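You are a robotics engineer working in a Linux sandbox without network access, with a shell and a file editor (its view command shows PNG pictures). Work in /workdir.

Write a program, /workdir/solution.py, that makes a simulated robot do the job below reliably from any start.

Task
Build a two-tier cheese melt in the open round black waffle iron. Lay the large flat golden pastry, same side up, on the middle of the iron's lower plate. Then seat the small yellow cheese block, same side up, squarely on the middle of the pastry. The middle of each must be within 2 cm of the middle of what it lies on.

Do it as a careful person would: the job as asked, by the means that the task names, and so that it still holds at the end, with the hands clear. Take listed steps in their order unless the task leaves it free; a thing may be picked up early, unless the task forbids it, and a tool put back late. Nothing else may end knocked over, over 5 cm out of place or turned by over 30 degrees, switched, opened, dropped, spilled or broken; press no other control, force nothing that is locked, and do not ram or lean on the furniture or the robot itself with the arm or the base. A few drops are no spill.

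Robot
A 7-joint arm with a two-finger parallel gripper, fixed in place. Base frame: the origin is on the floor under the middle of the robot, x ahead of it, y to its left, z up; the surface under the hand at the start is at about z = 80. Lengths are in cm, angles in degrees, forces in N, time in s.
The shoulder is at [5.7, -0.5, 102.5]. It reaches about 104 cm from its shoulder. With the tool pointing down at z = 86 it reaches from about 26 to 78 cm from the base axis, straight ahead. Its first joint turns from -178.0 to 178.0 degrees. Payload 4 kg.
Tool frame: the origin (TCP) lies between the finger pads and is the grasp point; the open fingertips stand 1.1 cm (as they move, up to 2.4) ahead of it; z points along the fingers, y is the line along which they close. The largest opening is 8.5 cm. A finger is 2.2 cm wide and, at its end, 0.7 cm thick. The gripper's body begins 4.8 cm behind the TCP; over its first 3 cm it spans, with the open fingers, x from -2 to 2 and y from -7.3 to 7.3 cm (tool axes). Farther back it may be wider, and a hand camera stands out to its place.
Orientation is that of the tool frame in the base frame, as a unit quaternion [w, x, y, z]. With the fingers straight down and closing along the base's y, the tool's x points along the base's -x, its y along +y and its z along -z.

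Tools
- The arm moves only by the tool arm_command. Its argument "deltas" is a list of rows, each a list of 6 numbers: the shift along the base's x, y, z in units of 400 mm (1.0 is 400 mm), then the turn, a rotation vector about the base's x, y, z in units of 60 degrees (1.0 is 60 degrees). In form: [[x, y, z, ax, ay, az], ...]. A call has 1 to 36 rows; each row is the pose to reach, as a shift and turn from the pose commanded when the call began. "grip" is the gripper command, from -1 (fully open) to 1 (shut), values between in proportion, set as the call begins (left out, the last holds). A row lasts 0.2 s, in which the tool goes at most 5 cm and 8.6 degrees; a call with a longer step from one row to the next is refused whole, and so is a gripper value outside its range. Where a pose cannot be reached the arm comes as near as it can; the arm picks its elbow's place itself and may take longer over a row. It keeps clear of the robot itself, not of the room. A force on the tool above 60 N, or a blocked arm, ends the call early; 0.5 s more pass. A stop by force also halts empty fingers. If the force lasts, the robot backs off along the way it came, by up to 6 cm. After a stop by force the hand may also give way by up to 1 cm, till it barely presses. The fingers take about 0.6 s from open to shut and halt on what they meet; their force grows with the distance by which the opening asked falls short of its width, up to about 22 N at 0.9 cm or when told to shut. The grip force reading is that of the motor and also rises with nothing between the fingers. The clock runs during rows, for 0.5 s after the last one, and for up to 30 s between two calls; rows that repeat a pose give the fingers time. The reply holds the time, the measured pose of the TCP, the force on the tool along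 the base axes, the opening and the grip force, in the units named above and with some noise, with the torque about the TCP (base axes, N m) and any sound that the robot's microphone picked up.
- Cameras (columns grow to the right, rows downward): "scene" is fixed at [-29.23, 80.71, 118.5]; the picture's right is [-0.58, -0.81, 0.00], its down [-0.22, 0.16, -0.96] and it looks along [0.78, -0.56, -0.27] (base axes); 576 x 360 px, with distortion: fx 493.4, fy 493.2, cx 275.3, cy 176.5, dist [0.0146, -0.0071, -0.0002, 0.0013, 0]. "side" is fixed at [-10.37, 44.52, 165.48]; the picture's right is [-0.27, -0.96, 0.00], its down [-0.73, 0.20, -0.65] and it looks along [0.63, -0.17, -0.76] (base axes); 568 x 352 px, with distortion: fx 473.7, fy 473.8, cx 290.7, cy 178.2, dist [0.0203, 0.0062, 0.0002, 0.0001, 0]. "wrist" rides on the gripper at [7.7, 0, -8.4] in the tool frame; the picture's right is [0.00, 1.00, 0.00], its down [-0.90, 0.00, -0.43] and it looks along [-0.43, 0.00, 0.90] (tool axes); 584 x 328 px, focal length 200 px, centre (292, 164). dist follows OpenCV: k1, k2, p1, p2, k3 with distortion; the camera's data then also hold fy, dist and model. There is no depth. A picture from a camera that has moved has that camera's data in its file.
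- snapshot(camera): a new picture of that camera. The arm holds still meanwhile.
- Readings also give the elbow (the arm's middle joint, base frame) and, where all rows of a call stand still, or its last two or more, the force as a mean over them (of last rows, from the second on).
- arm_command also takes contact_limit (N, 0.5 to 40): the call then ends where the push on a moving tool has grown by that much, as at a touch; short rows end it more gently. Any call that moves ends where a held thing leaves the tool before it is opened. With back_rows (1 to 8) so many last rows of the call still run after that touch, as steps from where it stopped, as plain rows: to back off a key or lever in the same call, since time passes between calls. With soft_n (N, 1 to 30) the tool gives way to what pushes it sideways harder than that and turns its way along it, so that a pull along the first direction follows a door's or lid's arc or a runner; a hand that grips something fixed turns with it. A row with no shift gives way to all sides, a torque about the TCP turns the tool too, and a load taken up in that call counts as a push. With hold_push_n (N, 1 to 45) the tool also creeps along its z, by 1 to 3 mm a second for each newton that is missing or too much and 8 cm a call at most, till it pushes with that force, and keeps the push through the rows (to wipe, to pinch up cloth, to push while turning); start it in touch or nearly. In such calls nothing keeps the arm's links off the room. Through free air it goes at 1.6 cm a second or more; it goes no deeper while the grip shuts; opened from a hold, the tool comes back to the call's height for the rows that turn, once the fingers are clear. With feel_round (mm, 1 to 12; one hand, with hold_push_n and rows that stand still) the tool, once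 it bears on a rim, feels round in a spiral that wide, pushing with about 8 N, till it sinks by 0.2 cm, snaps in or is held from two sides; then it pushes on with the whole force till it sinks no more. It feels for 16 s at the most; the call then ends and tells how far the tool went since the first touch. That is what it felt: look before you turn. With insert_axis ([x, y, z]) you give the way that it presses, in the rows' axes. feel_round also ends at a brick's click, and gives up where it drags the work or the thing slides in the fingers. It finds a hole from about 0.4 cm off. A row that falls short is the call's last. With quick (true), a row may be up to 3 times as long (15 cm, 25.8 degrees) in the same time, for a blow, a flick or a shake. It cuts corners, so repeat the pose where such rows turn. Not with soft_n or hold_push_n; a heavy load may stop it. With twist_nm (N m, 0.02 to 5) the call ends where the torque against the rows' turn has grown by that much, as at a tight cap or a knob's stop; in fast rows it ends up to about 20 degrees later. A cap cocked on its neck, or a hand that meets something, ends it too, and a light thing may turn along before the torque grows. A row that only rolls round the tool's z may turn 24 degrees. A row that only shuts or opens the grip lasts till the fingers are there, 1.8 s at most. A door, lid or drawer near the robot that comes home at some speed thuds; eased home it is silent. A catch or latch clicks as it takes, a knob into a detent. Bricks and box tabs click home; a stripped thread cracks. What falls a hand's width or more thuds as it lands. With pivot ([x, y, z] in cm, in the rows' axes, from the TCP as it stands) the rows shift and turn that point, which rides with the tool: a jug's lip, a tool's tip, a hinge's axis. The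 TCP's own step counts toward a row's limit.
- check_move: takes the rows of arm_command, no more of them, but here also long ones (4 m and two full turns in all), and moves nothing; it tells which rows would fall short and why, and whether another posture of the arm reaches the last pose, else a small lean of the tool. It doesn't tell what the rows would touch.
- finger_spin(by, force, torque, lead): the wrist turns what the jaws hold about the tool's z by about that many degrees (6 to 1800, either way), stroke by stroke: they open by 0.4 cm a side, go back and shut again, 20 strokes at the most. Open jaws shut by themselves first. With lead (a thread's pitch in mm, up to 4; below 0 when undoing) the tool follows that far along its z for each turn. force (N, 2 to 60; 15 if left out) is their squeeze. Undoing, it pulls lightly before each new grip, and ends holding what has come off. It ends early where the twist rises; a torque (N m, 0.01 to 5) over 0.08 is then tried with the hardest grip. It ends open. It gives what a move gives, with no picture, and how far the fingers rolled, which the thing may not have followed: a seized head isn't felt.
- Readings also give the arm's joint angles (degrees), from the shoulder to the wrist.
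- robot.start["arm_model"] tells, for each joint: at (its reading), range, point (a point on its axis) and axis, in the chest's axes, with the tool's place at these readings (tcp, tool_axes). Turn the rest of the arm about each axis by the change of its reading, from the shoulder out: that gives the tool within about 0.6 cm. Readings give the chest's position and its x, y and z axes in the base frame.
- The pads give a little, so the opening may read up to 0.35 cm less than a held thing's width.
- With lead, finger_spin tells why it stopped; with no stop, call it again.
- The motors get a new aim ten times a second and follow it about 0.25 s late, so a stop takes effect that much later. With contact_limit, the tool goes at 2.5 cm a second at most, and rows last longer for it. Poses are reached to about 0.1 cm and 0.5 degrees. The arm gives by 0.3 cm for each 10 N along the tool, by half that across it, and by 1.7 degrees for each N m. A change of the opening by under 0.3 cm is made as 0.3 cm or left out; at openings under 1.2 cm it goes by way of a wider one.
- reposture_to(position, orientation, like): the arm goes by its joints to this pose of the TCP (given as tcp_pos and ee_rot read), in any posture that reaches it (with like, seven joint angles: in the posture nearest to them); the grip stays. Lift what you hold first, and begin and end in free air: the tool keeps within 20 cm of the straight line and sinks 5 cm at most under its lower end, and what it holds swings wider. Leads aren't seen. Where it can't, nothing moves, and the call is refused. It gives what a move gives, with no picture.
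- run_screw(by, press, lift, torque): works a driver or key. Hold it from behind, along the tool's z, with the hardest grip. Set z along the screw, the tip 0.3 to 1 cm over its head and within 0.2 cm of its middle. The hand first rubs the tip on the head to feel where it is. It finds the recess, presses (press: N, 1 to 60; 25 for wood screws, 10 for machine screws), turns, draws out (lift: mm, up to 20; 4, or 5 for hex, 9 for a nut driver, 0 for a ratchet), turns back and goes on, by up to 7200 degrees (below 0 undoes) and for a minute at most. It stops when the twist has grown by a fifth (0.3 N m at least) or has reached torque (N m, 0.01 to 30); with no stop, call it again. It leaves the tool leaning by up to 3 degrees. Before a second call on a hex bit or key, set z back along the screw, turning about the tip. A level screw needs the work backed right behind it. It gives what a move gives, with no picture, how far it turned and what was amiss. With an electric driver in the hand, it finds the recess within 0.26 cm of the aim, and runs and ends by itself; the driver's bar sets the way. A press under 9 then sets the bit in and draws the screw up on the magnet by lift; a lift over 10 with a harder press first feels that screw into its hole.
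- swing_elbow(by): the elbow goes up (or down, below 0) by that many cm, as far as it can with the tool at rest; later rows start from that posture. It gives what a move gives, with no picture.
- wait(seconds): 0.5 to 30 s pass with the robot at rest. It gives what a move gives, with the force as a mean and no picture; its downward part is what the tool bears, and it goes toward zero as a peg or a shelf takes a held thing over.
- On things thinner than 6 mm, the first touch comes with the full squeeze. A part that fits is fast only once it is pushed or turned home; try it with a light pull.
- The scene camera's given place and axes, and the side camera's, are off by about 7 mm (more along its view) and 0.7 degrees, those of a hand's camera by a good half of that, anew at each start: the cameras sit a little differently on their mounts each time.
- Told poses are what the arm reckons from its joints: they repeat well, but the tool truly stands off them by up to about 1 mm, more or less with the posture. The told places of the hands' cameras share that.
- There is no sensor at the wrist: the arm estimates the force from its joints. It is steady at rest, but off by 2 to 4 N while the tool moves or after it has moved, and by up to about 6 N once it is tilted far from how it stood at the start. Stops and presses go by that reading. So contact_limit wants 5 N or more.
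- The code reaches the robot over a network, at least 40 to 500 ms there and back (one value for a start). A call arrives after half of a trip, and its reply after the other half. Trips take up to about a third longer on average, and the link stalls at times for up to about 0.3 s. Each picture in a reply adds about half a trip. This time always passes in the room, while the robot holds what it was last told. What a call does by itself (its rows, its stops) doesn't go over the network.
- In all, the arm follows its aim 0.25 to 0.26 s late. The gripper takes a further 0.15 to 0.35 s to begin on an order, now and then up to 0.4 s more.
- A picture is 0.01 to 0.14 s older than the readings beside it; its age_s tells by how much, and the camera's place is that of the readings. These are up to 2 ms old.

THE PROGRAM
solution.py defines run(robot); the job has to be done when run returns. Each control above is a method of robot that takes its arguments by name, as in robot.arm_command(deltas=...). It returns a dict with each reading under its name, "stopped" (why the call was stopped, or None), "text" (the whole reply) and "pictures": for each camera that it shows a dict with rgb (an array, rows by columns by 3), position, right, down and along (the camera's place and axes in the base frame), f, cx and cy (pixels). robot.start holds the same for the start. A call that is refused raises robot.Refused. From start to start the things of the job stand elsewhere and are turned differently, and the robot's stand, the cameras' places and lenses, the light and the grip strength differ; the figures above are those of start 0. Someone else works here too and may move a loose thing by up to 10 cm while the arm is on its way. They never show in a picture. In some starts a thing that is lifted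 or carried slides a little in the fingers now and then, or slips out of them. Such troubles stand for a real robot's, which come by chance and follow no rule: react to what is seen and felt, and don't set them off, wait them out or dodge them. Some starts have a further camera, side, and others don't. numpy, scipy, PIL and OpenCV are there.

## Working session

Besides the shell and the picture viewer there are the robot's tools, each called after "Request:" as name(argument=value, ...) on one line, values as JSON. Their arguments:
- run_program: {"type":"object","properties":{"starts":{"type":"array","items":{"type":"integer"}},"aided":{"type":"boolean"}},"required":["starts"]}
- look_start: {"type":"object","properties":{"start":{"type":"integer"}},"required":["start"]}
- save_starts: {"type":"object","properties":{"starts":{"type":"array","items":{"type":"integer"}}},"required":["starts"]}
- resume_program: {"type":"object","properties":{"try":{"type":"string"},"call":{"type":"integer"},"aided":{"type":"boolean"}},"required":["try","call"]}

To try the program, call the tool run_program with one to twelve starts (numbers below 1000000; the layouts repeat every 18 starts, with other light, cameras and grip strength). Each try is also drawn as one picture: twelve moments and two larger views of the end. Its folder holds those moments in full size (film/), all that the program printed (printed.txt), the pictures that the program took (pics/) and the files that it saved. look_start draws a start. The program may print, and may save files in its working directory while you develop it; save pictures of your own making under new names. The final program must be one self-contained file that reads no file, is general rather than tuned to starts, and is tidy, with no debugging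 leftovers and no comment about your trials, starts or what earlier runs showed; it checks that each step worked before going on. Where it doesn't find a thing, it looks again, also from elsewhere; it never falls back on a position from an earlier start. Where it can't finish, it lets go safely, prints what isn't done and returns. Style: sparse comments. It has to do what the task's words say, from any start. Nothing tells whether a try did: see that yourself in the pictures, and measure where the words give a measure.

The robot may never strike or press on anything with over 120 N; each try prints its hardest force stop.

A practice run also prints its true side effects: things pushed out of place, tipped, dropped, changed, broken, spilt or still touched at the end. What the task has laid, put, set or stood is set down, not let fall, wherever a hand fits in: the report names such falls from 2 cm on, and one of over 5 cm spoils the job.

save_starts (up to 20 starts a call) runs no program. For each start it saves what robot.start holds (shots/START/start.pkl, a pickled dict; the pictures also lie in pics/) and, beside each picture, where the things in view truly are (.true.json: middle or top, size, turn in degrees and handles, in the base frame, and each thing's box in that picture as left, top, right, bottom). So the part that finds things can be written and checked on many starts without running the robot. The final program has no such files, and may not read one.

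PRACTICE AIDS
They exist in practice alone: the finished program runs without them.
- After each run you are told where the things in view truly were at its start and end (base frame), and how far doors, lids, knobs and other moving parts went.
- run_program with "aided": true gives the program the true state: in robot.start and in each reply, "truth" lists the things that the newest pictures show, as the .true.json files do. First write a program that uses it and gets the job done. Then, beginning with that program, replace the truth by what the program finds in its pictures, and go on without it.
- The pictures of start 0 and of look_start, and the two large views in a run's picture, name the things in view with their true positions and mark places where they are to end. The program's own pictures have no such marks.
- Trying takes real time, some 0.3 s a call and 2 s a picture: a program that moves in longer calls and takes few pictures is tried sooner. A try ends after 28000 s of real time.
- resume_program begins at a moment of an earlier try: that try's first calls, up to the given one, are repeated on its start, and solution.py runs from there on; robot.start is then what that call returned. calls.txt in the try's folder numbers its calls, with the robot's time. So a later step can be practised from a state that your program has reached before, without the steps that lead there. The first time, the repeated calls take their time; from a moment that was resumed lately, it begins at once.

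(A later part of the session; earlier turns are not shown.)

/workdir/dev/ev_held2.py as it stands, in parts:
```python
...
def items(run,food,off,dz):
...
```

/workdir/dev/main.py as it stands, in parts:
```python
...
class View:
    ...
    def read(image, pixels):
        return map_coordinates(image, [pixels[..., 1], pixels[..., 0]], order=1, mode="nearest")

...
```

View /workdir/runs/054_start351/film.png

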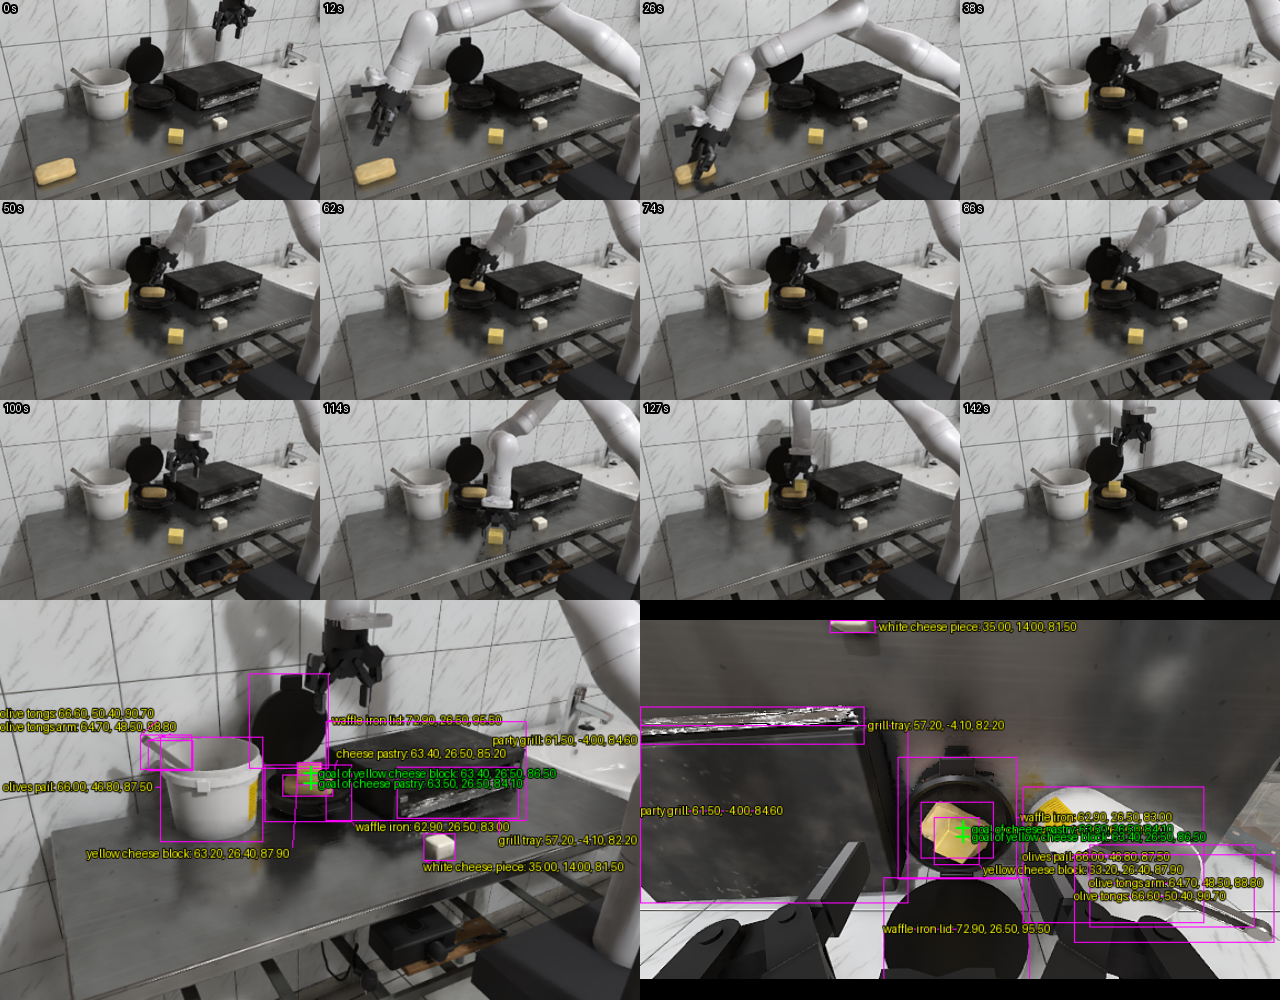

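```bash
cd /workdir && cat > dev/slides.py <<'EOF'
import glob,re,collections
G=collections.defaultdict(list)
for f in sorted(glob.glob('/workdir/runs/0*/log.txt')):
    r=int(f.split('/')[-2][:3])
    if r<29 or r in (32,33,37,48,49,52): continue
    food=None; last=None; ev={'P':'','C':''}; n=0
    for l in open(f):
        if l.startswith('steady_grip') and last is None:
            food='P' if float(re.search(r' o ([\d.]+)',l).group(1))>5.4 else 'C'; last=0.0; n+=1
        if l.startswith('withdraw'):
            last=None
        m=re.search(r'check_hold sag ([\d.]+)',l)
        if m and last is not None:
            s=float(m.group(1))
            if s-last>(1.0 if food=='P' else 0.7): ev[food]+=f'{s-last:.1f} '
            last=s
    p=open(f.replace('log.txt','printed.txt')).read()
    ev['P']+='OUT '*p.count('pastry slipped'); ev['C']+='OUT '*p.count('block slipped')
    if n: G['new' if r>=53 else 'old'].append((f.split('/')[-2].replace('start',''),ev['P'],ev['C']))
for g,v in G.items():
    print(g,len(v))
    for x in v:
        if x[1] or x[2]: print('  ',x)
EOF
python3 dev/slides.py
```

```text
old 51
   ('029_248', '1.2 1.6 ', '')
   ('029_42', '1.8 OUT ', '0.8 2.3 ')
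   ('030_304', '', '0.8 ')
   ('030_305', 'OUT ', '')
   ('030_306', '', '2.4 ')
   ('031_311', '', '0.9 ')
   ('031_312', '1.1 OUT ', '')
   ('034_318', '2.5 1.9 ', '0.9 ')
   ('034_324', '1.3 ', '')
   ('035_35', '', '0.9 ')
   ('043_1044', '', '1.1 ')
   ('043_331', '1.9 ', '1.4 ')
new 24
   ('053_331', '1.1 ', '')
   ('053_333', '1.3 1.1 OUT ', '')
   ('053_335', '1.3 3.4 1.5 ', '2.1 ')
   ('053_338', '1.7 ', '')
   ('053_342', 'OUT ', '')
   ('053_343', '', '2.7 ')
   ('054_345', '', '1.6 2.3 OUT ')
   ('054_349', '', '1.2 ')
   ('054_351', '1.2 1.1 OUT OUT ', '')
```

```bash
cd /workdir && python3 - <<'EOF'
import ast,re,collections
s=open('dev/main.py').read()
t=ast.parse(s)
words=collections.Counter(re.findall(r'[A-Za-z_]\w*',s))
names=set()
for n in ast.walk(t):
    if isinstance(n,(ast.FunctionDef,ast.ClassDef)): names.add(n.name)
    elif isinstance(n,ast.Name) and isinstance(n.ctx,ast.Store): names.add(n.id)
    elif isinstance(n,ast.Attribute) and isinstance(n.ctx,ast.Store): names.add(n.attr)
    elif isinstance(n,ast.alias): names.add(n.asname or n.name)
print('used once:',[n for n in names if words[n]<2])
for f in ast.walk(t):
    if isinstance(f,ast.FunctionDef):
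        st={n.id for n in ast.walk(f) if isinstance(n,ast.Name) and isinstance(n.ctx,ast.Store)}|{a.arg for a in f.args.args}
        ld={n.id for n in ast.walk(f) if isinstance(n,ast.Name) and isinstance(n.ctx,ast.Load)}
        u=st-ld-{'_','self'}
        if u: print(f.name,u)
print('long:',[i+1 for i,l in enumerate(s.split('\n')) if len(l)>120])
print(re.findall(r'open\(|pickle|truth|imwrite|sleep',s))
EOF
grep -n "print(" dev/main.py; diff dev/main_v5.py dev/main.py | grep '^>' ; cp dev/main.py solution.py; cp dev/main.py dev/main_v6.py; md5sum solution.py
```

```text
used once: ['run']
long: []
[]
569:                print(f"Going on in an awkward posture: {reason}.")
1042:                print(f"Picking up again: {slip}.")
1081:            print(f"Stopped: {reason}.")
1083:        print(f"The {food.name} is {'in place' if done else 'NOT in place'}.")
>               symmetry=180, opening=8.5, closing=(6.5, 6.12), tip_gap=0.15, give=5.0)
>               symmetry=90, opening=7.0, closing=(5.3, 3.6), tip_gap=0.35, give=0.3)
> SHOULDER, WRIST_LENGTH, REACH = np.array([6.0, 0.0, 102.5]), 31.0, (25.0, 72.7)
>     def wrist(self):
>         return self.tcp - WRIST_LENGTH * self.tool[:, 2]
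> 
>     @property
>         return np.linalg.norm(self.wrist - SHOULDER)
>         """Straight above this stance, but drawn in or pushed out as far as the arm's reach demands."""
>         excess = above.stretch - np.clip(above.stretch, *REACH)
>         return above.to(above.tcp - 1.05 * excess * unit(azimuth(above.wrist)))
> FIRM_GRIP, WEAK_GRIP, NO_GRIP = 1.6, 0.7, 0.4
>     def route(self, now, goal, z):
>         iron = self.iron
>             over_iron = apart(now.tcp, self.iron.centre) < 14
>             floor = PLATE_Z + 13 if over_iron else COUNTER_Z + 11
>             leaving = Stance(now.tcp, now.yaw) if over_iron else now
>             way += self.route(leaving, goal, float(np.clip(goal.tcp[2], COUNTER_Z + 14, COUNTER_Z + 20)))
>         """Tell whether the food is held. A weak grip is taken anew, as a tighter one would crush the pastry."""
>         for least in (FIRM_GRIP, FIRM_GRIP, FIRM_GRIP, WEAK_GRIP):
>             for opening in food.closing:
>                 arm.grip(opening)
>             if arm.steady_grip() > least:
>                 break
>         else:
>         if slid > 1.2 and arm.grip_force < 2 * FIRM_GRIP and arm.steady_grip() < NO_GRIP:
>         """The stance that rests the held food on its goal. A leaning hand leans to the right, away from the lid."""
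>         stance = Stance(middle, heading)
>         if hold.taken_at.lean > 10:
>             slant = -120 if hold.food is PASTRY else wrap(heading - self.iron.heading + 150, 90) - 150
>             stance = Stance(middle, self.iron.heading + slant, round(hold.taken_at.lean))
>         now, spot = self.arm.stance, self.hold.taken_at
>         z = max(now.tcp[2], spot.tcp[2] + 2)
>         self.carry(now.at_height(z), *self.route(now, spot, z), spot.at_height(z))
>             gate = Stance(iron.at(LANE, 0, z), iron.heading - 90 if seat.lean else seat.yaw, seat.lean)
>             self.carry(start.raised(CARRY_LIFT), *self.route(start, gate, z), gate)
>             self.carry(gate.to(iron.at(LANE + 3, 0, clear_z)))
>             self.poses[food] = Pose.flat(self.goal(food)[0] + food.size[2] / 2 * UP, seat.yaw)
07b7a74be282e4efacfb443e934fcc00  solution.py
```

Request:
run_program(starts=[5004,5005,5006,5007,5008,5009,5010,5011,5012,5013,5014,5015])

```text
start 5004: the program ran to its end; ended at 103 s after 70 calls; force stops 0; side effects: none; picture: runs/055_start5004/film.png
truly, at the start (base frame, cm): cheese pastry middle [42.9, 62.6, 81.1], turned -90.0 degrees; waffle iron plate top [58.5, 26.5, 84.1], turned -90.0 degrees; yellow cheese block middle [34.9, 22.7, 81.7], turned -2.0 degrees; white cheese piece middle [30.0, 14.0, 81.5], turned -90.0 degrees; waffle iron lid middle [67.9, 26.5, 95.5], turned to 84.0 degrees (shut 0.0, open 84.0); waffle iron middle [57.9, 26.5, 83.0], turned -90.0 degrees; olive tongs arm middle [59.7, 48.5, 88.8], turned to -0.0 degrees (shut 0.0, open 7.0); olives pail middle [61.0, 46.8, 87.5], turned -28.0 degrees; party grill middle [56.5, -4.0, 84.6], turned -86.0 degrees; olive tongs middle [61.6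, 50.4, 90.7], turned -85.0 degrees; grill tray middle [52.2, -4.1, 82.2], slid to 0.0 (shut 0.0, open 19.0)
truly, at the end (base frame, cm): cheese pastry middle [58.5, 26.5, 85.2], turned -120.0 degrees; waffle iron plate top [58.5, 26.5, 84.1], turned -90.0 degrees; yellow cheese block middle [58.4, 26.5, 87.9], turned -30.0 degrees; waffle iron lid middle [67.9, 26.5, 95.5], turned to 84.0 degrees (shut 0.0, open 84.0); waffle iron middle [57.9, 26.5, 83.0], turned -90.0 degrees; olive tongs arm middle [59.7, 48.5, 88.8], turned to -0.0 degrees (shut 0.0, open 7.0); white cheese piece middle [30.0, 14.0, 81.5], turned -90.0 degrees; olives pail middle [61.0, 46.8, 87.5], turned -28.0 degrees; olive tongs middle [61.6, 50.4, 90.7], turned -85.0 degrees; party grill middle [56.5, -4.0, 84.6], turned -86.0 degrees; grill tray middle [52.2, -4.1, 82.2], slid to 0.0 (shut 0.0, open 19.0)
truly, parts that move: waffle iron lid turns from 0 (shut) to 84 (open) degrees: 84 at the start, 84 to 84 on the way, 84 at the end; olive tongs arm turns from 0 (shut) to 7 (open) degrees: -0 at the start, -0 to -0 on the way, -0 at the end; grill tray slides from 0 (shut) to 190 (open) mm: 0 at the start, 0 to 0 on the way, 0 at the end
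The pastry is in place.
The cheese block is in place.

start 5005: the program ran to its end; ended at 99 s after 74 calls; force stops 0; side effects: none; picture: runs/055_start5005/film.png
truly, at the start (base frame, cm): cheese pastry middle [33.0, 70.9, 81.1], turned -90.0 degrees; waffle iron plate top [63.5, 26.5, 84.1], turned -90.0 degrees; yellow cheese block middle [36.6, 35.1, 81.7], turned 14.0 degrees; party grill middle [61.5, -4.0, 84.6], turned -86.0 degrees; grill tray middle [57.2, -4.1, 82.2], slid to 0.0 (shut 0.0, open 19.0); white cheese piece middle [35.0, 14.0, 81.5], turned -90.0 degrees; waffle iron lid middle [72.9, 26.5, 95.5], turned to 84.0 degrees (shut 0.0, open 84.0); waffle iron middle [62.9, 26.5, 83.0], turned -90.0 degrees
truly, at the end (base frame, cm): cheese pastry middle [63.7, 26.4, 85.2], turned -119.0 degrees; waffle iron plate top [63.5, 26.5, 84.1], turned -90.0 degrees; yellow cheese block middle [63.5, 26.3, 87.9], turned -30.0 degrees; waffle iron lid middle [72.9, 26.5, 95.5], turned to 84.0 degrees (shut 0.0, open 84.0); waffle iron middle [62.9, 26.5, 83.0], turned -90.0 degrees; olive tongs arm middle [64.7, 48.5, 88.8], turned to -0.0 degrees (shut 0.0, open 7.0); white cheese piece middle [35.0, 14.0, 81.5], turned -90.0 degrees; olives pail middle [66.0, 46.8, 87.5], turned -28.0 degrees; olive tongs middle [66.6, 50.4, 90.7], turned -85.0 degrees; party grill middle [61.5, -4.0, 84.6], turned -86.0 degrees; grill tray middle [57.2, -4.1, 82.2], slid to 0.0 (shut 0.0, open 19.0)
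truly, parts that move: grill tray slides from 0 (shut) to 190 (open) mm: 0 at the start, 0 to 0 on the way, 0 at the end; waffle iron lid turns from 0 (shut) to 84 (open) degrees: 84 at the start, 84 to 84 on the way, 84 at the end; olive tongs arm turns from 0 (shut) to 7 (open) degrees: -0 at the start, -0 to -0 on the way, -0 at the end; pail handle turns from 0 (shut) to 234 (open) degrees: -0 at the start, -0 to -0 on the way, -0 at the end
The pastry is in place.
The cheese block is in place.

start 5006: the program ran to its end; ended at 83 s after 69 calls; force stops 0; side effects: none; picture: runs/055_start5006/film.png
truly, at the start (base frame, cm): cheese pastry middle [45.0, 49.3, 81.1], turned -90.0 degrees; waffle iron plate top [63.5, 26.5, 84.1], turned -90.0 degrees; yellow cheese block middle [32.9, 27.9, 81.7], turned -115.0 degrees; white cheese piece middle [35.0, 14.0, 81.5], turned -90.0 degrees
truly, at the end (base frame, cm): cheese pastry middle [63.7, 26.5, 85.2], turned 1.0 degrees; waffle iron plate top [63.5, 26.5, 84.1], turned -90.0 degrees; yellow cheese block middle [63.5, 26.3, 87.9], turned -89.0 degrees; waffle iron lid middle [72.9, 26.5, 95.5], turned to 84.0 degrees (shut 0.0, open 84.0); waffle iron middle [62.9, 26.5, 83.0], turned -90.0 degrees; olive tongs arm middle [64.7, 48.5, 88.8], turned to -0.0 degrees (shut 0.0, open 7.0); olives pail middle [66.0, 46.8, 87.5], turned -28.0 degrees; white cheese piece middle [35.0, 14.0, 81.5], turned -90.0 degrees; olive tongs middle [66.6, 50.4, 90.7], turned -85.0 degrees; party grill middle [61.5, -4.0, 84.6], turned -86.0 degrees; grill tray middle [57.2, -4.1, 82.2], slid to 0.0 (shut 0.0, open 19.0)
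truly, parts that move: olive tongs arm turns from 0 (shut) to 7 (open) degrees: -0 at the start, -0 to -0 on the way, -0 at the end; waffle iron lid turns from 0 (shut) to 84 (open) degrees: 84 at the start, 84 to 84 on the way, 84 at the end; grill tray slides from 0 (shut) to 190 (open) mm: 0 at the start, 0 to 0 on the way, 0 at the end
The pastry is in place.
The cheese block is in place.

start 5007: the program ran to its end; ended at 93 s after 76 calls; force stops 0; side effects: none; picture: runs/055_start5007/film.png
truly, at the start (base frame, cm): cheese pastry middle [41.9, 60.5, 81.1], turned -90.0 degrees; waffle iron plate top [58.5, 31.5, 84.1], turned -90.0 degrees; yellow cheese block middle [37.3, 40.3, 81.7], turned -110.0 degrees; white cheese piece middle [30.0, 19.0, 81.5], turned -90.0 degrees; party grill middle [56.5, 1.0, 84.6], turned -86.0 degrees; grill tray middle [52.2, 0.9, 82.2], slid to 0.0 (shut 0.0, open 19.0); waffle iron middle [57.9, 31.5, 83.0], turned -90.0 degrees; waffle iron lid middle [67.9, 31.5, 95.5], turned to 84.0 degrees (shut 0.0, open 84.0); olive tongs arm middle [59.7, 53.5, 88.8], turned to -0.0 degrees (shut 0.0, open 7.0); olives pail middle [61.0, 51.8, 87.5], turned -28.0 degrees
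truly, at the end (base frame, cm): cheese pastry middle [58.7, 31.6, 85.2], turned 1.0 degrees; waffle iron plate top [58.5, 31.5, 84.1], turned -90.0 degrees; yellow cheese block middle [58.7, 31.8, 87.9], turned -88.0 degrees; waffle iron lid middle [67.9, 31.5, 95.5], turned to 84.0 degrees (shut 0.0, open 84.0); waffle iron middle [57.9, 31.5, 83.0], turned -90.0 degrees; olive tongs arm middle [59.7, 53.5, 88.8], turned to -0.0 degrees (shut 0.0, open 7.0); olives pail middle [61.0, 51.8, 87.5], turned -28.0 degrees; white cheese piece middle [30.0, 19.0, 81.5], turned -90.0 degrees; olive tongs middle [61.6, 55.4, 90.7], turned -85.0 degrees; party grill middle [56.5, 1.0, 84.6], turned -86.0 degrees; grill tray middle [52.2, 0.9, 82.2], slid to 0.0 (shut 0.0, open 19.0)
truly, parts that move: grill tray slides from 0 (shut) to 190 (open) mm: 0 at the start, 0 to 0 on the way, 0 at the end; waffle iron lid turns from 0 (shut) to 84 (open) degrees: 84 at the start, 84 to 84 on the way, 84 at the end; olive tongs arm turns from 0 (shut) to 7 (open) degrees: -0 at the start, -0 to -0 on the way, -0 at the end
The pastry is in place.
The cheese block is in place.

start 5008: the program ran to its end; ended at 135 s after 97 calls; force stops 0; side effects: none; picture: runs/055_start5008/film.png
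truly, at the start (base frame, cm): cheese pastry middle [46.5, 38.7, 81.1], turned -90.0 degrees; waffle iron plate top [68.5, 21.5, 84.1], turned -90.0 degrees; yellow cheese block middle [37.7, 16.4, 81.7], turned -179.0 degrees; white cheese piece middle [40.0, 9.0, 81.5], turned -90.0 degrees; waffle iron middle [67.9, 21.5, 83.0], turned -90.0 degrees; waffle iron lid middle [77.9, 21.5, 95.5], turned to 84.0 degrees (shut 0.0, open 84.0); olive tongs arm middle [69.7, 43.5, 88.8], turned to -0.0 degrees (shut 0.0, open 7.0); olives pail middle [71.0, 41.8, 87.5], turned -28.0 degrees; olive tongs middle [71.6, 45.4, 90.7], turned -85.0 degrees; party grill middle [66.5, -9.0, 84.6], turned -86.0 degrees; grill tray middle [62.2, -9.1, 82.2], slid to 0.0 (shut 0.0, open 19.0)
truly, at the end (base frame, cm): cheese pastry middle [68.6, 21.5, 85.2], turned 1.0 degrees; waffle iron plate top [68.5, 21.5, 84.1], turned -90.0 degrees; yellow cheese block middle [68.2, 21.4, 87.9], turned -89.0 degrees; waffle iron lid middle [77.9, 21.5, 95.5], turned to 84.0 degrees (shut 0.0, open 84.0); waffle iron middle [67.9, 21.5, 83.0], turned -90.0 degrees; olive tongs arm middle [69.7, 43.5, 88.8], turned to -0.0 degrees (shut 0.0, open 7.0); white cheese piece middle [40.0, 9.0, 81.5], turned -90.0 degrees; olives pail middle [71.0, 41.8, 87.5], turned -28.0 degrees; olive tongs middle [71.6, 45.4, 90.7], turned -85.0 degrees; party grill middle [66.5, -9.0, 84.6], turned -86.0 degrees; grill tray middle [62.2, -9.1, 82.2], slid to 0.0 (shut 0.0, open 19.0)
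truly, parts that move: waffle iron lid turns from 0 (shut) to 84 (open) degrees: 84 at the start, 84 to 84 on the way, 84 at the end; olive tongs arm turns from 0 (shut) to 7 (open) degrees: -0 at the start, -0 to -0 on the way, -0 at the end; grill tray slides from 0 (shut) to 190 (open) mm: 0 at the start, 0 to 0 on the way, 0 at the end
Picking up again: the pastry slipped out of the fingers.
The pastry is in place.
The cheese block is in place.

start 5009: the program ran to its end; ended at 103 s after 78 calls; force stops 0; side effects: none; picture: runs/055_start5009/film.png
truly, at the start (base frame, cm): cheese pastry middle [37.8, 47.0, 81.1], turned -90.0 degrees; waffle iron plate top [63.5, 26.5, 84.1], turned -90.0 degrees; yellow cheese block middle [39.8, 29.6, 81.7], turned -129.0 degrees; white cheese piece middle [35.0, 14.0, 81.5], turned -90.0 degrees; party grill middle [61.5, -4.0, 84.6], turned -86.0 degrees; grill tray middle [57.2, -4.0, 82.2], slid to 0.0 (shut 0.0, open 19.0); waffle iron lid middle [72.9, 26.5, 95.5], turned to 84.0 degrees (shut 0.0, open 84.0); waffle iron middle [62.8, 26.5, 83.0], turned -90.0 degrees
truly, at the end (base frame, cm): cheese pastry middle [63.7, 26.6, 85.2], turned 0.0 degrees; waffle iron plate top [63.5, 26.5, 84.1], turned -90.0 degrees; yellow cheese block middle [63.8, 26.7, 87.9], turned -89.0 degrees; waffle iron lid middle [72.9, 26.5, 95.5], turned to 84.0 degrees (shut 0.0, open 84.0); waffle iron middle [62.8, 26.5, 83.0], turned -90.0 degrees; olive tongs arm middle [64.7, 48.5, 88.8], turned to -0.0 degrees (shut 0.0, open 7.0); olives pail middle [66.0, 46.8, 87.5], turned -28.0 degrees; white cheese piece middle [35.0, 14.0, 81.5], turned -90.0 degrees; olive tongs middle [66.6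, 50.4, 90.7], turned -85.0 degrees; party grill middle [61.5, -4.0, 84.6], turned -86.0 degrees; grill tray middle [57.2, -4.0, 82.2], slid to 0.0 (shut 0.0, open 19.0)
truly, parts that move: grill tray slides from 0 (shut) to 190 (open) mm: 0 at the start, 0 to 0 on the way, 0 at the end; waffle iron lid turns from 0 (shut) to 84 (open) degrees: 84 at the start, 84 to 84 on the way, 84 at the end; olive tongs arm turns from 0 (shut) to 7 (open) degrees: -0 at the start, -0 to -0 on the way, -0 at the end
The pastry is in place.
The cheese block is in place.

start 5010: the program ran to its end; ended at 121 s after 74 calls; force stops 0; side effects: none; picture: runs/055_start5010/film.png
truly, at the start (base frame, cm): cheese pastry middle [44.7, 69.2, 81.1], turned -90.0 degrees; waffle iron plate top [63.5, 26.5, 84.1], turned -90.0 degrees; yellow cheese block middle [35.1, 39.7, 81.7], turned 152.0 degrees; white cheese piece middle [35.0, 14.0, 81.5], turned -90.0 degrees; party grill middle [61.5, -4.0, 84.6], turned -86.0 degrees; grill tray middle [57.2, -4.0, 82.2], slid to 0.0 (shut 0.0, open 19.0); waffle iron lid middle [72.9, 26.5, 95.5], turned to 84.0 degrees (shut 0.0, open 84.0); waffle iron middle [62.8, 26.5, 83.0], turned -90.0 degrees
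truly, at the end (base frame, cm): cheese pastry middle [63.6, 26.5, 85.2], turned -119.0 degrees; waffle iron plate top [63.5, 26.5, 84.1], turned -90.0 degrees; yellow cheese block middle [63.5, 26.5, 87.9], turned 150.0 degrees; waffle iron lid middle [72.9, 26.5, 95.5], turned to 84.0 degrees (shut 0.0, open 84.0); waffle iron middle [62.8, 26.5, 83.0], turned -90.0 degrees; olive tongs arm middle [64.7, 48.5, 88.8], turned to -0.0 degrees (shut 0.0, open 7.0); white cheese piece middle [35.0, 14.0, 81.5], turned -90.0 degrees; olives pail middle [66.0, 46.8, 87.5], turned -28.0 degrees; olive tongs middle [66.6, 50.4, 90.7], turned -85.0 degrees; party grill middle [61.5, -4.0, 84.6], turned -86.0 degrees; grill tray middle [57.2, -4.0, 82.2], slid to 0.0 (shut 0.0, open 19.0)
truly, parts that move: grill tray slides from 0 (shut) to 190 (open) mm: 0 at the start, 0 to 0 on the way, 0 at the end; waffle iron lid turns from 0 (shut) to 84 (open) degrees: 84 at the start, 84 to 84 on the way, 84 at the end; olive tongs arm turns from 0 (shut) to 7 (open) degrees: -0 at the start, -0 to -0 on the way, -0 at the end; pail handle turns from 0 (shut) to 234 (open) degrees: -0 at the start, -0 to -0 on the way, -0 at the end
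The pastry is in place.
The cheese block is in place.

start 5011: the program ran to its end; ended at 166 s after 137 calls; force stops 0; side effects: none; picture: runs/055_start5011/film.png
truly, at the start (base frame, cm): cheese pastry middle [37.9, 45.1, 81.1], turned -90.0 degrees; waffle iron plate top [58.5, 21.5, 84.1], turned -90.0 degrees; yellow cheese block middle [26.1, 25.8, 81.7], turned -138.0 degrees; waffle iron lid middle [67.9, 21.5, 95.5], turned to 84.0 degrees (shut 0.0, open 84.0); white cheese piece middle [30.0, 9.0, 81.5], turned -90.0 degrees; waffle iron middle [57.8, 21.5, 83.0], turned -90.0 degrees; party grill middle [56.5, -9.0, 84.6], turned -86.0 degrees; grill tray middle [52.2, -9.0, 82.2], slid to 0.0 (shut 0.0, open 19.0); olive tongs arm middle [59.7, 43.5, 88.8], turned to -0.0 degrees (shut 0.0, open 7.0); olives pail middle [61.0, 41.8, 87.5], turned -28.0 degrees; olive tongs middle [61.6, 45.4, 90.7], turned -85.0 degrees
truly, at the end (base frame, cm): cheese pastry middle [58.6, 21.6, 85.2], turned 0.0 degrees; waffle iron plate top [58.5, 21.5, 84.1], turned -90.0 degrees; yellow cheese block middle [58.5, 21.6, 87.9], turned 180.0 degrees; waffle iron lid middle [67.9, 21.5, 95.5], turned to 84.0 degrees (shut 0.0, open 84.0); waffle iron middle [57.8, 21.5, 83.0], turned -90.0 degrees; olive tongs arm middle [59.7, 43.5, 88.8], turned to -0.0 degrees (shut 0.0, open 7.0); olives pail middle [61.0, 41.8, 87.5], turned -28.0 degrees; white cheese piece middle [30.0, 9.0, 81.5], turned -90.0 degrees; olive tongs middle [61.6, 45.4, 90.7], turned -85.0 degrees; party grill middle [56.5, -9.0, 84.6], turned -86.0 degrees; grill tray middle [52.2, -9.0, 82.2], slid to 0.0 (shut 0.0, open 19.0)
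truly, parts that move: waffle iron lid turns from 0 (shut) to 84 (open) degrees: 84 at the start, 84 to 84 on the way, 84 at the end; grill tray slides from 0 (shut) to 190 (open) mm: 0 at the start, 0 to 0 on the way, 0 at the end; olive tongs arm turns from 0 (shut) to 7 (open) degrees: -0 at the start, -0 to -0 on the way, -0 at the end
Picking up again: the pastry slipped out of the fingers.
Picking up again: the pastry slipped out of the fingers.
The pastry is in place.
The cheese block is in place.

start 5012: the program ran to its end; ended at 100 s after 69 calls; force stops 0; side effects: none; picture: runs/055_start5012/film.png
truly, at the start (base frame, cm): cheese pastry middle [40.4, 61.1, 81.1], turned -90.0 degrees; waffle iron plate top [63.5, 26.5, 84.1], turned -90.0 degrees; yellow cheese block middle [40.4, 21.6, 81.7], turned -144.0 degrees; white cheese piece middle [35.0, 14.0, 81.5], turned -90.0 degrees; waffle iron lid middle [72.9, 26.5, 95.5], turned to 84.0 degrees (shut 0.0, open 84.0); waffle iron middle [62.9, 26.5, 83.0], turned -90.0 degrees; party grill middle [61.5, -4.0, 84.6], turned -86.0 degrees; grill tray middle [57.2, -4.1, 82.2], slid to 0.0 (shut 0.0, open 19.0); olive tongs arm middle [64.7, 48.5, 88.8], turned to -0.0 degrees (shut 0.0, open 7.0)
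truly, at the end (base frame, cm): cheese pastry middle [63.8, 26.7, 85.2], turned 0.0 degrees; waffle iron plate top [63.5, 26.5, 84.1], turned -90.0 degrees; yellow cheese block middle [63.6, 26.7, 87.9], turned -90.0 degrees; waffle iron lid middle [72.9, 26.5, 95.5], turned to 84.0 degrees (shut 0.0, open 84.0); waffle iron middle [62.9, 26.5, 83.0], turned -90.0 degrees; olive tongs arm middle [64.7, 48.5, 88.8], turned to -0.0 degrees (shut 0.0, open 7.0); olives pail middle [66.0, 46.8, 87.5], turned -28.0 degrees; white cheese piece middle [35.0, 14.0, 81.5], turned -90.0 degrees; olive tongs middle [66.6, 50.4, 90.7], turned -85.0 degrees; party grill middle [61.5, -4.0, 84.6], turned -86.0 degrees; grill tray middle [57.2, -4.1, 82.2], slid to 0.0 (shut 0.0, open 19.0)
truly, parts that move: waffle iron lid turns from 0 (shut) to 84 (open) degrees: 84 at the start, 84 to 84 on the way, 84 at the end; grill tray slides from 0 (shut) to 190 (open) mm: 0 at the start, 0 to 0 on the way, 0 at the end; olive tongs arm turns from 0 (shut) to 7 (open) degrees: -0 at the start, -0 to -0 on the way, -0 at the end
The pastry is in place.
The cheese block is in place.

start 5013: the program ran to its end; ended at 100 s after 72 calls; force stops 0; side effects: none; picture: runs/055_start5013/film.png
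truly, at the start (base frame, cm): cheese pastry middle [36.8, 72.6, 81.1], turned -90.0 degrees; waffle iron plate top [63.5, 26.5, 84.1], turned -90.0 degrees; yellow cheese block middle [34.7, 33.6, 81.7], turned -127.0 degrees
truly, at the end (base frame, cm): cheese pastry middle [63.6, 26.4, 85.2], turned -119.0 degrees; waffle iron plate top [63.5, 26.5, 84.1], turned -90.0 degrees; yellow cheese block middle [63.4, 26.4, 87.9], turned -120.0 degrees; waffle iron lid middle [72.9, 26.5, 95.5], turned to 84.0 degrees (shut 0.0, open 84.0); waffle iron middle [62.9, 26.5, 83.0], turned -90.0 degrees; olive tongs arm middle [64.7, 48.5, 88.8], turned to -0.0 degrees (shut 0.0, open 7.0); white cheese piece middle [35.0, 14.0, 81.5], turned -90.0 degrees; olives pail middle [66.0, 46.8, 87.5], turned -28.0 degrees; olive tongs middle [66.6, 50.4, 90.7], turned -85.0 degrees; party grill middle [61.5, -4.0, 84.6], turned -86.0 degrees; grill tray middle [57.2, -4.1, 82.2], slid to 0.0 (shut 0.0, open 19.0)
truly, parts that move: olive tongs arm turns from 0 (shut) to 7 (open) degrees: -0 at the start, -0 to -0 on the way, -0 at the end; waffle iron lid turns from 0 (shut) to 84 (open) degrees: 84 at the start, 84 to 84 on the way, 84 at the end; grill tray slides from 0 (shut) to 190 (open) mm: 0 at the start, 0 to 0 on the way, 0 at the end; pail handle turns from 0 (shut) to 234 (open) degrees: -0 at the start, -0 to -0 on the way, -0 at the end
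The pastry is in place.
The cheese block is in place.

start 5014: the program ran to its end; ended at 125 s after 81 calls; force stops 0; side effects: none; picture: runs/055_start5014/film.png
truly, at the start (base frame, cm): cheese pastry middle [52.2, 61.6, 81.1], turned -90.0 degrees; waffle iron plate top [63.5, 21.5, 84.1], turned -90.0 degrees; yellow cheese block middle [34.4, 28.0, 81.7], turned -97.0 degrees; white cheese piece middle [35.0, 9.0, 81.5], turned -90.0 degrees; waffle iron lid middle [72.9, 21.5, 95.5], turned to 84.0 degrees (shut 0.0, open 84.0); waffle iron middle [62.9, 21.5, 83.0], turned -90.0 degrees; olive tongs arm middle [64.7, 43.5, 88.8], turned to -0.0 degrees (shut 0.0, open 7.0); olive tongs middle [66.6, 45.4, 90.7], turned -85.0 degrees; olives pail middle [66.0, 41.8, 87.5], turned -28.0 degrees
truly, at the end (base frame, cm): cheese pastry middle [63.5, 21.6, 85.2], turned -119.0 degrees; waffle iron plate top [63.5, 21.5, 84.1], turned -90.0 degrees; yellow cheese block middle [63.3, 21.5, 87.9], turned -121.0 degrees; waffle iron lid middle [72.9, 21.5, 95.5], turned to 84.0 degrees (shut 0.0, open 84.0); waffle iron middle [62.9, 21.5, 83.0], turned -90.0 degrees; olive tongs arm middle [64.7, 43.5, 88.8], turned to -0.0 degrees (shut 0.0, open 7.0); white cheese piece middle [35.0, 9.0, 81.5], turned -90.0 degrees; olives pail middle [66.0, 41.8, 87.5], turned -28.0 degrees; olive tongs middle [66.6, 45.4, 90.7], turned -85.0 degrees; party grill middle [61.5, -9.0, 84.6], turned -86.0 degrees; grill tray middle [57.2, -9.1, 82.2], slid to 0.0 (shut 0.0, open 19.0)
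truly, parts that move: waffle iron lid turns from 0 (shut) to 84 (open) degrees: 84 at the start, 84 to 84 on the way, 84 at the end; olive tongs arm turns from 0 (shut) to 7 (open) degrees: -0 at the start, -0 to -0 on the way, -0 at the end; grill tray slides from 0 (shut) to 190 (open) mm: 0 at the start, 0 to 0 on the way, 0 at the end
The pastry is in place.
The cheese block is in place.

start 5015: the program ran to its end; ended at 94 s after 74 calls; force stops 0; side effects: none; picture: runs/055_start5015/film.png
truly, at the start (base frame, cm): cheese pastry middle [32.7, 43.1, 81.1], turned -90.0 degrees; waffle iron plate top [58.5, 26.5, 84.1], turned -90.0 degrees; yellow cheese block middle [35.1, 31.5, 81.7], turned 132.0 degrees; white cheese piece middle [30.0, 14.0, 81.5], turned -90.0 degrees; olive tongs arm middle [59.7, 48.5, 88.8], turned to -0.0 degrees (shut 0.0, open 7.0)
truly, at the end (base frame, cm): cheese pastry middle [58.6, 26.5, 85.2], turned 2.0 degrees; waffle iron plate top [58.5, 26.5, 84.1], turned -90.0 degrees; yellow cheese block middle [58.5, 26.5, 87.9], turned -178.0 degrees; waffle iron lid middle [67.9, 26.5, 95.5], turned to 84.0 degrees (shut 0.0, open 84.0); waffle iron middle [57.9, 26.5, 83.0], turned -90.0 degrees; olive tongs arm middle [59.7, 48.5, 88.8], turned to -0.0 degrees (shut 0.0, open 7.0); white cheese piece middle [30.0, 14.0, 81.5], turned -90.0 degrees; olives pail middle [61.0, 46.8, 87.5], turned -28.0 degrees; olive tongs middle [61.6, 50.4, 90.7], turned -85.0 degrees; party grill middle [56.5, -4.0, 84.6], turned -86.0 degrees; grill tray middle [52.2, -4.1, 82.2], slid to 0.0 (shut 0.0, open 19.0)
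truly, parts that move: olive tongs arm turns from 0 (shut) to 7 (open) degrees: -0 at the start, -0 to -0 on the way, -0 at the end; waffle iron lid turns from 0 (shut) to 84 (open) degrees: 84 at the start, 84 to 84 on the way, 84 at the end; grill tray slides from 0 (shut) to 190 (open) mm: 0 at the start, 0 to 0 on the way, 0 at the end
The pastry is in place.
The cheese block is in place.
```

```bash
cd /workdir && md5sum solution.py dev/main_v6.py && wc -l solution.py && python3 -c "import ast;ast.parse(open('solution.py').read());print('parses')" && grep -nE "open\(|truth|imwrite|pickle|np\.load|\.save\(" solution.py; grep -n "#" solution.py | head -40; ls runs | tail -3
```

```text
07b7a74be282e4efacfb443e934fcc00  solution.py
07b7a74be282e4efacfb443e934fcc00  dev/main_v6.py
1083 solution.py
parses
40:# ---------------------------------------------------------------- hand camera
130:# ---------------------------------------------------------------- waffle iron
133:RIM_CIRCLES = ((9.35, 4.9), (8.7, 5.6), (8.1, 5.0))  # radius, height over the counter
215:# ---------------------------------------------------------------- pail
249:# ---------------------------------------------------------------- food
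265:    roughness: float   # how far its outline departs from the shape
266:    not_orange: float  # how much orange counts against it at an edge
267:    symmetry: float    # turn between the ways to grip it
268:    opening: float     # jaws round it
269:    closing: tuple     # openings that lead to the grip
270:    tip_gap: float     # fingertips over its underside
271:    give: float        # how far the hand may sink on once the held food touches down
280:# How far a fit may stray from its guess: x, y, z, then turns about the food's own axes.
458:# ---------------------------------------------------------------- arm
620:# ---------------------------------------------------------------- choosing a grasp
672:# ---------------------------------------------------------------- the job
674:LANE = -22.0          # the way along the counter, this far in front of the plate's middle
675:HOVER = 11.0          # over a grasp, for a first look
676:CARRY_LIFT = 5.3      # clears the loose blocks on the counter
700:    sag: float = 0.0  # how much lower it reaches than when it was gripped
713:    # Looking
809:    # Moving
846:    # Picking up
928:    # Carrying and setting down
055_start5013
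055_start5014
055_start5015
```

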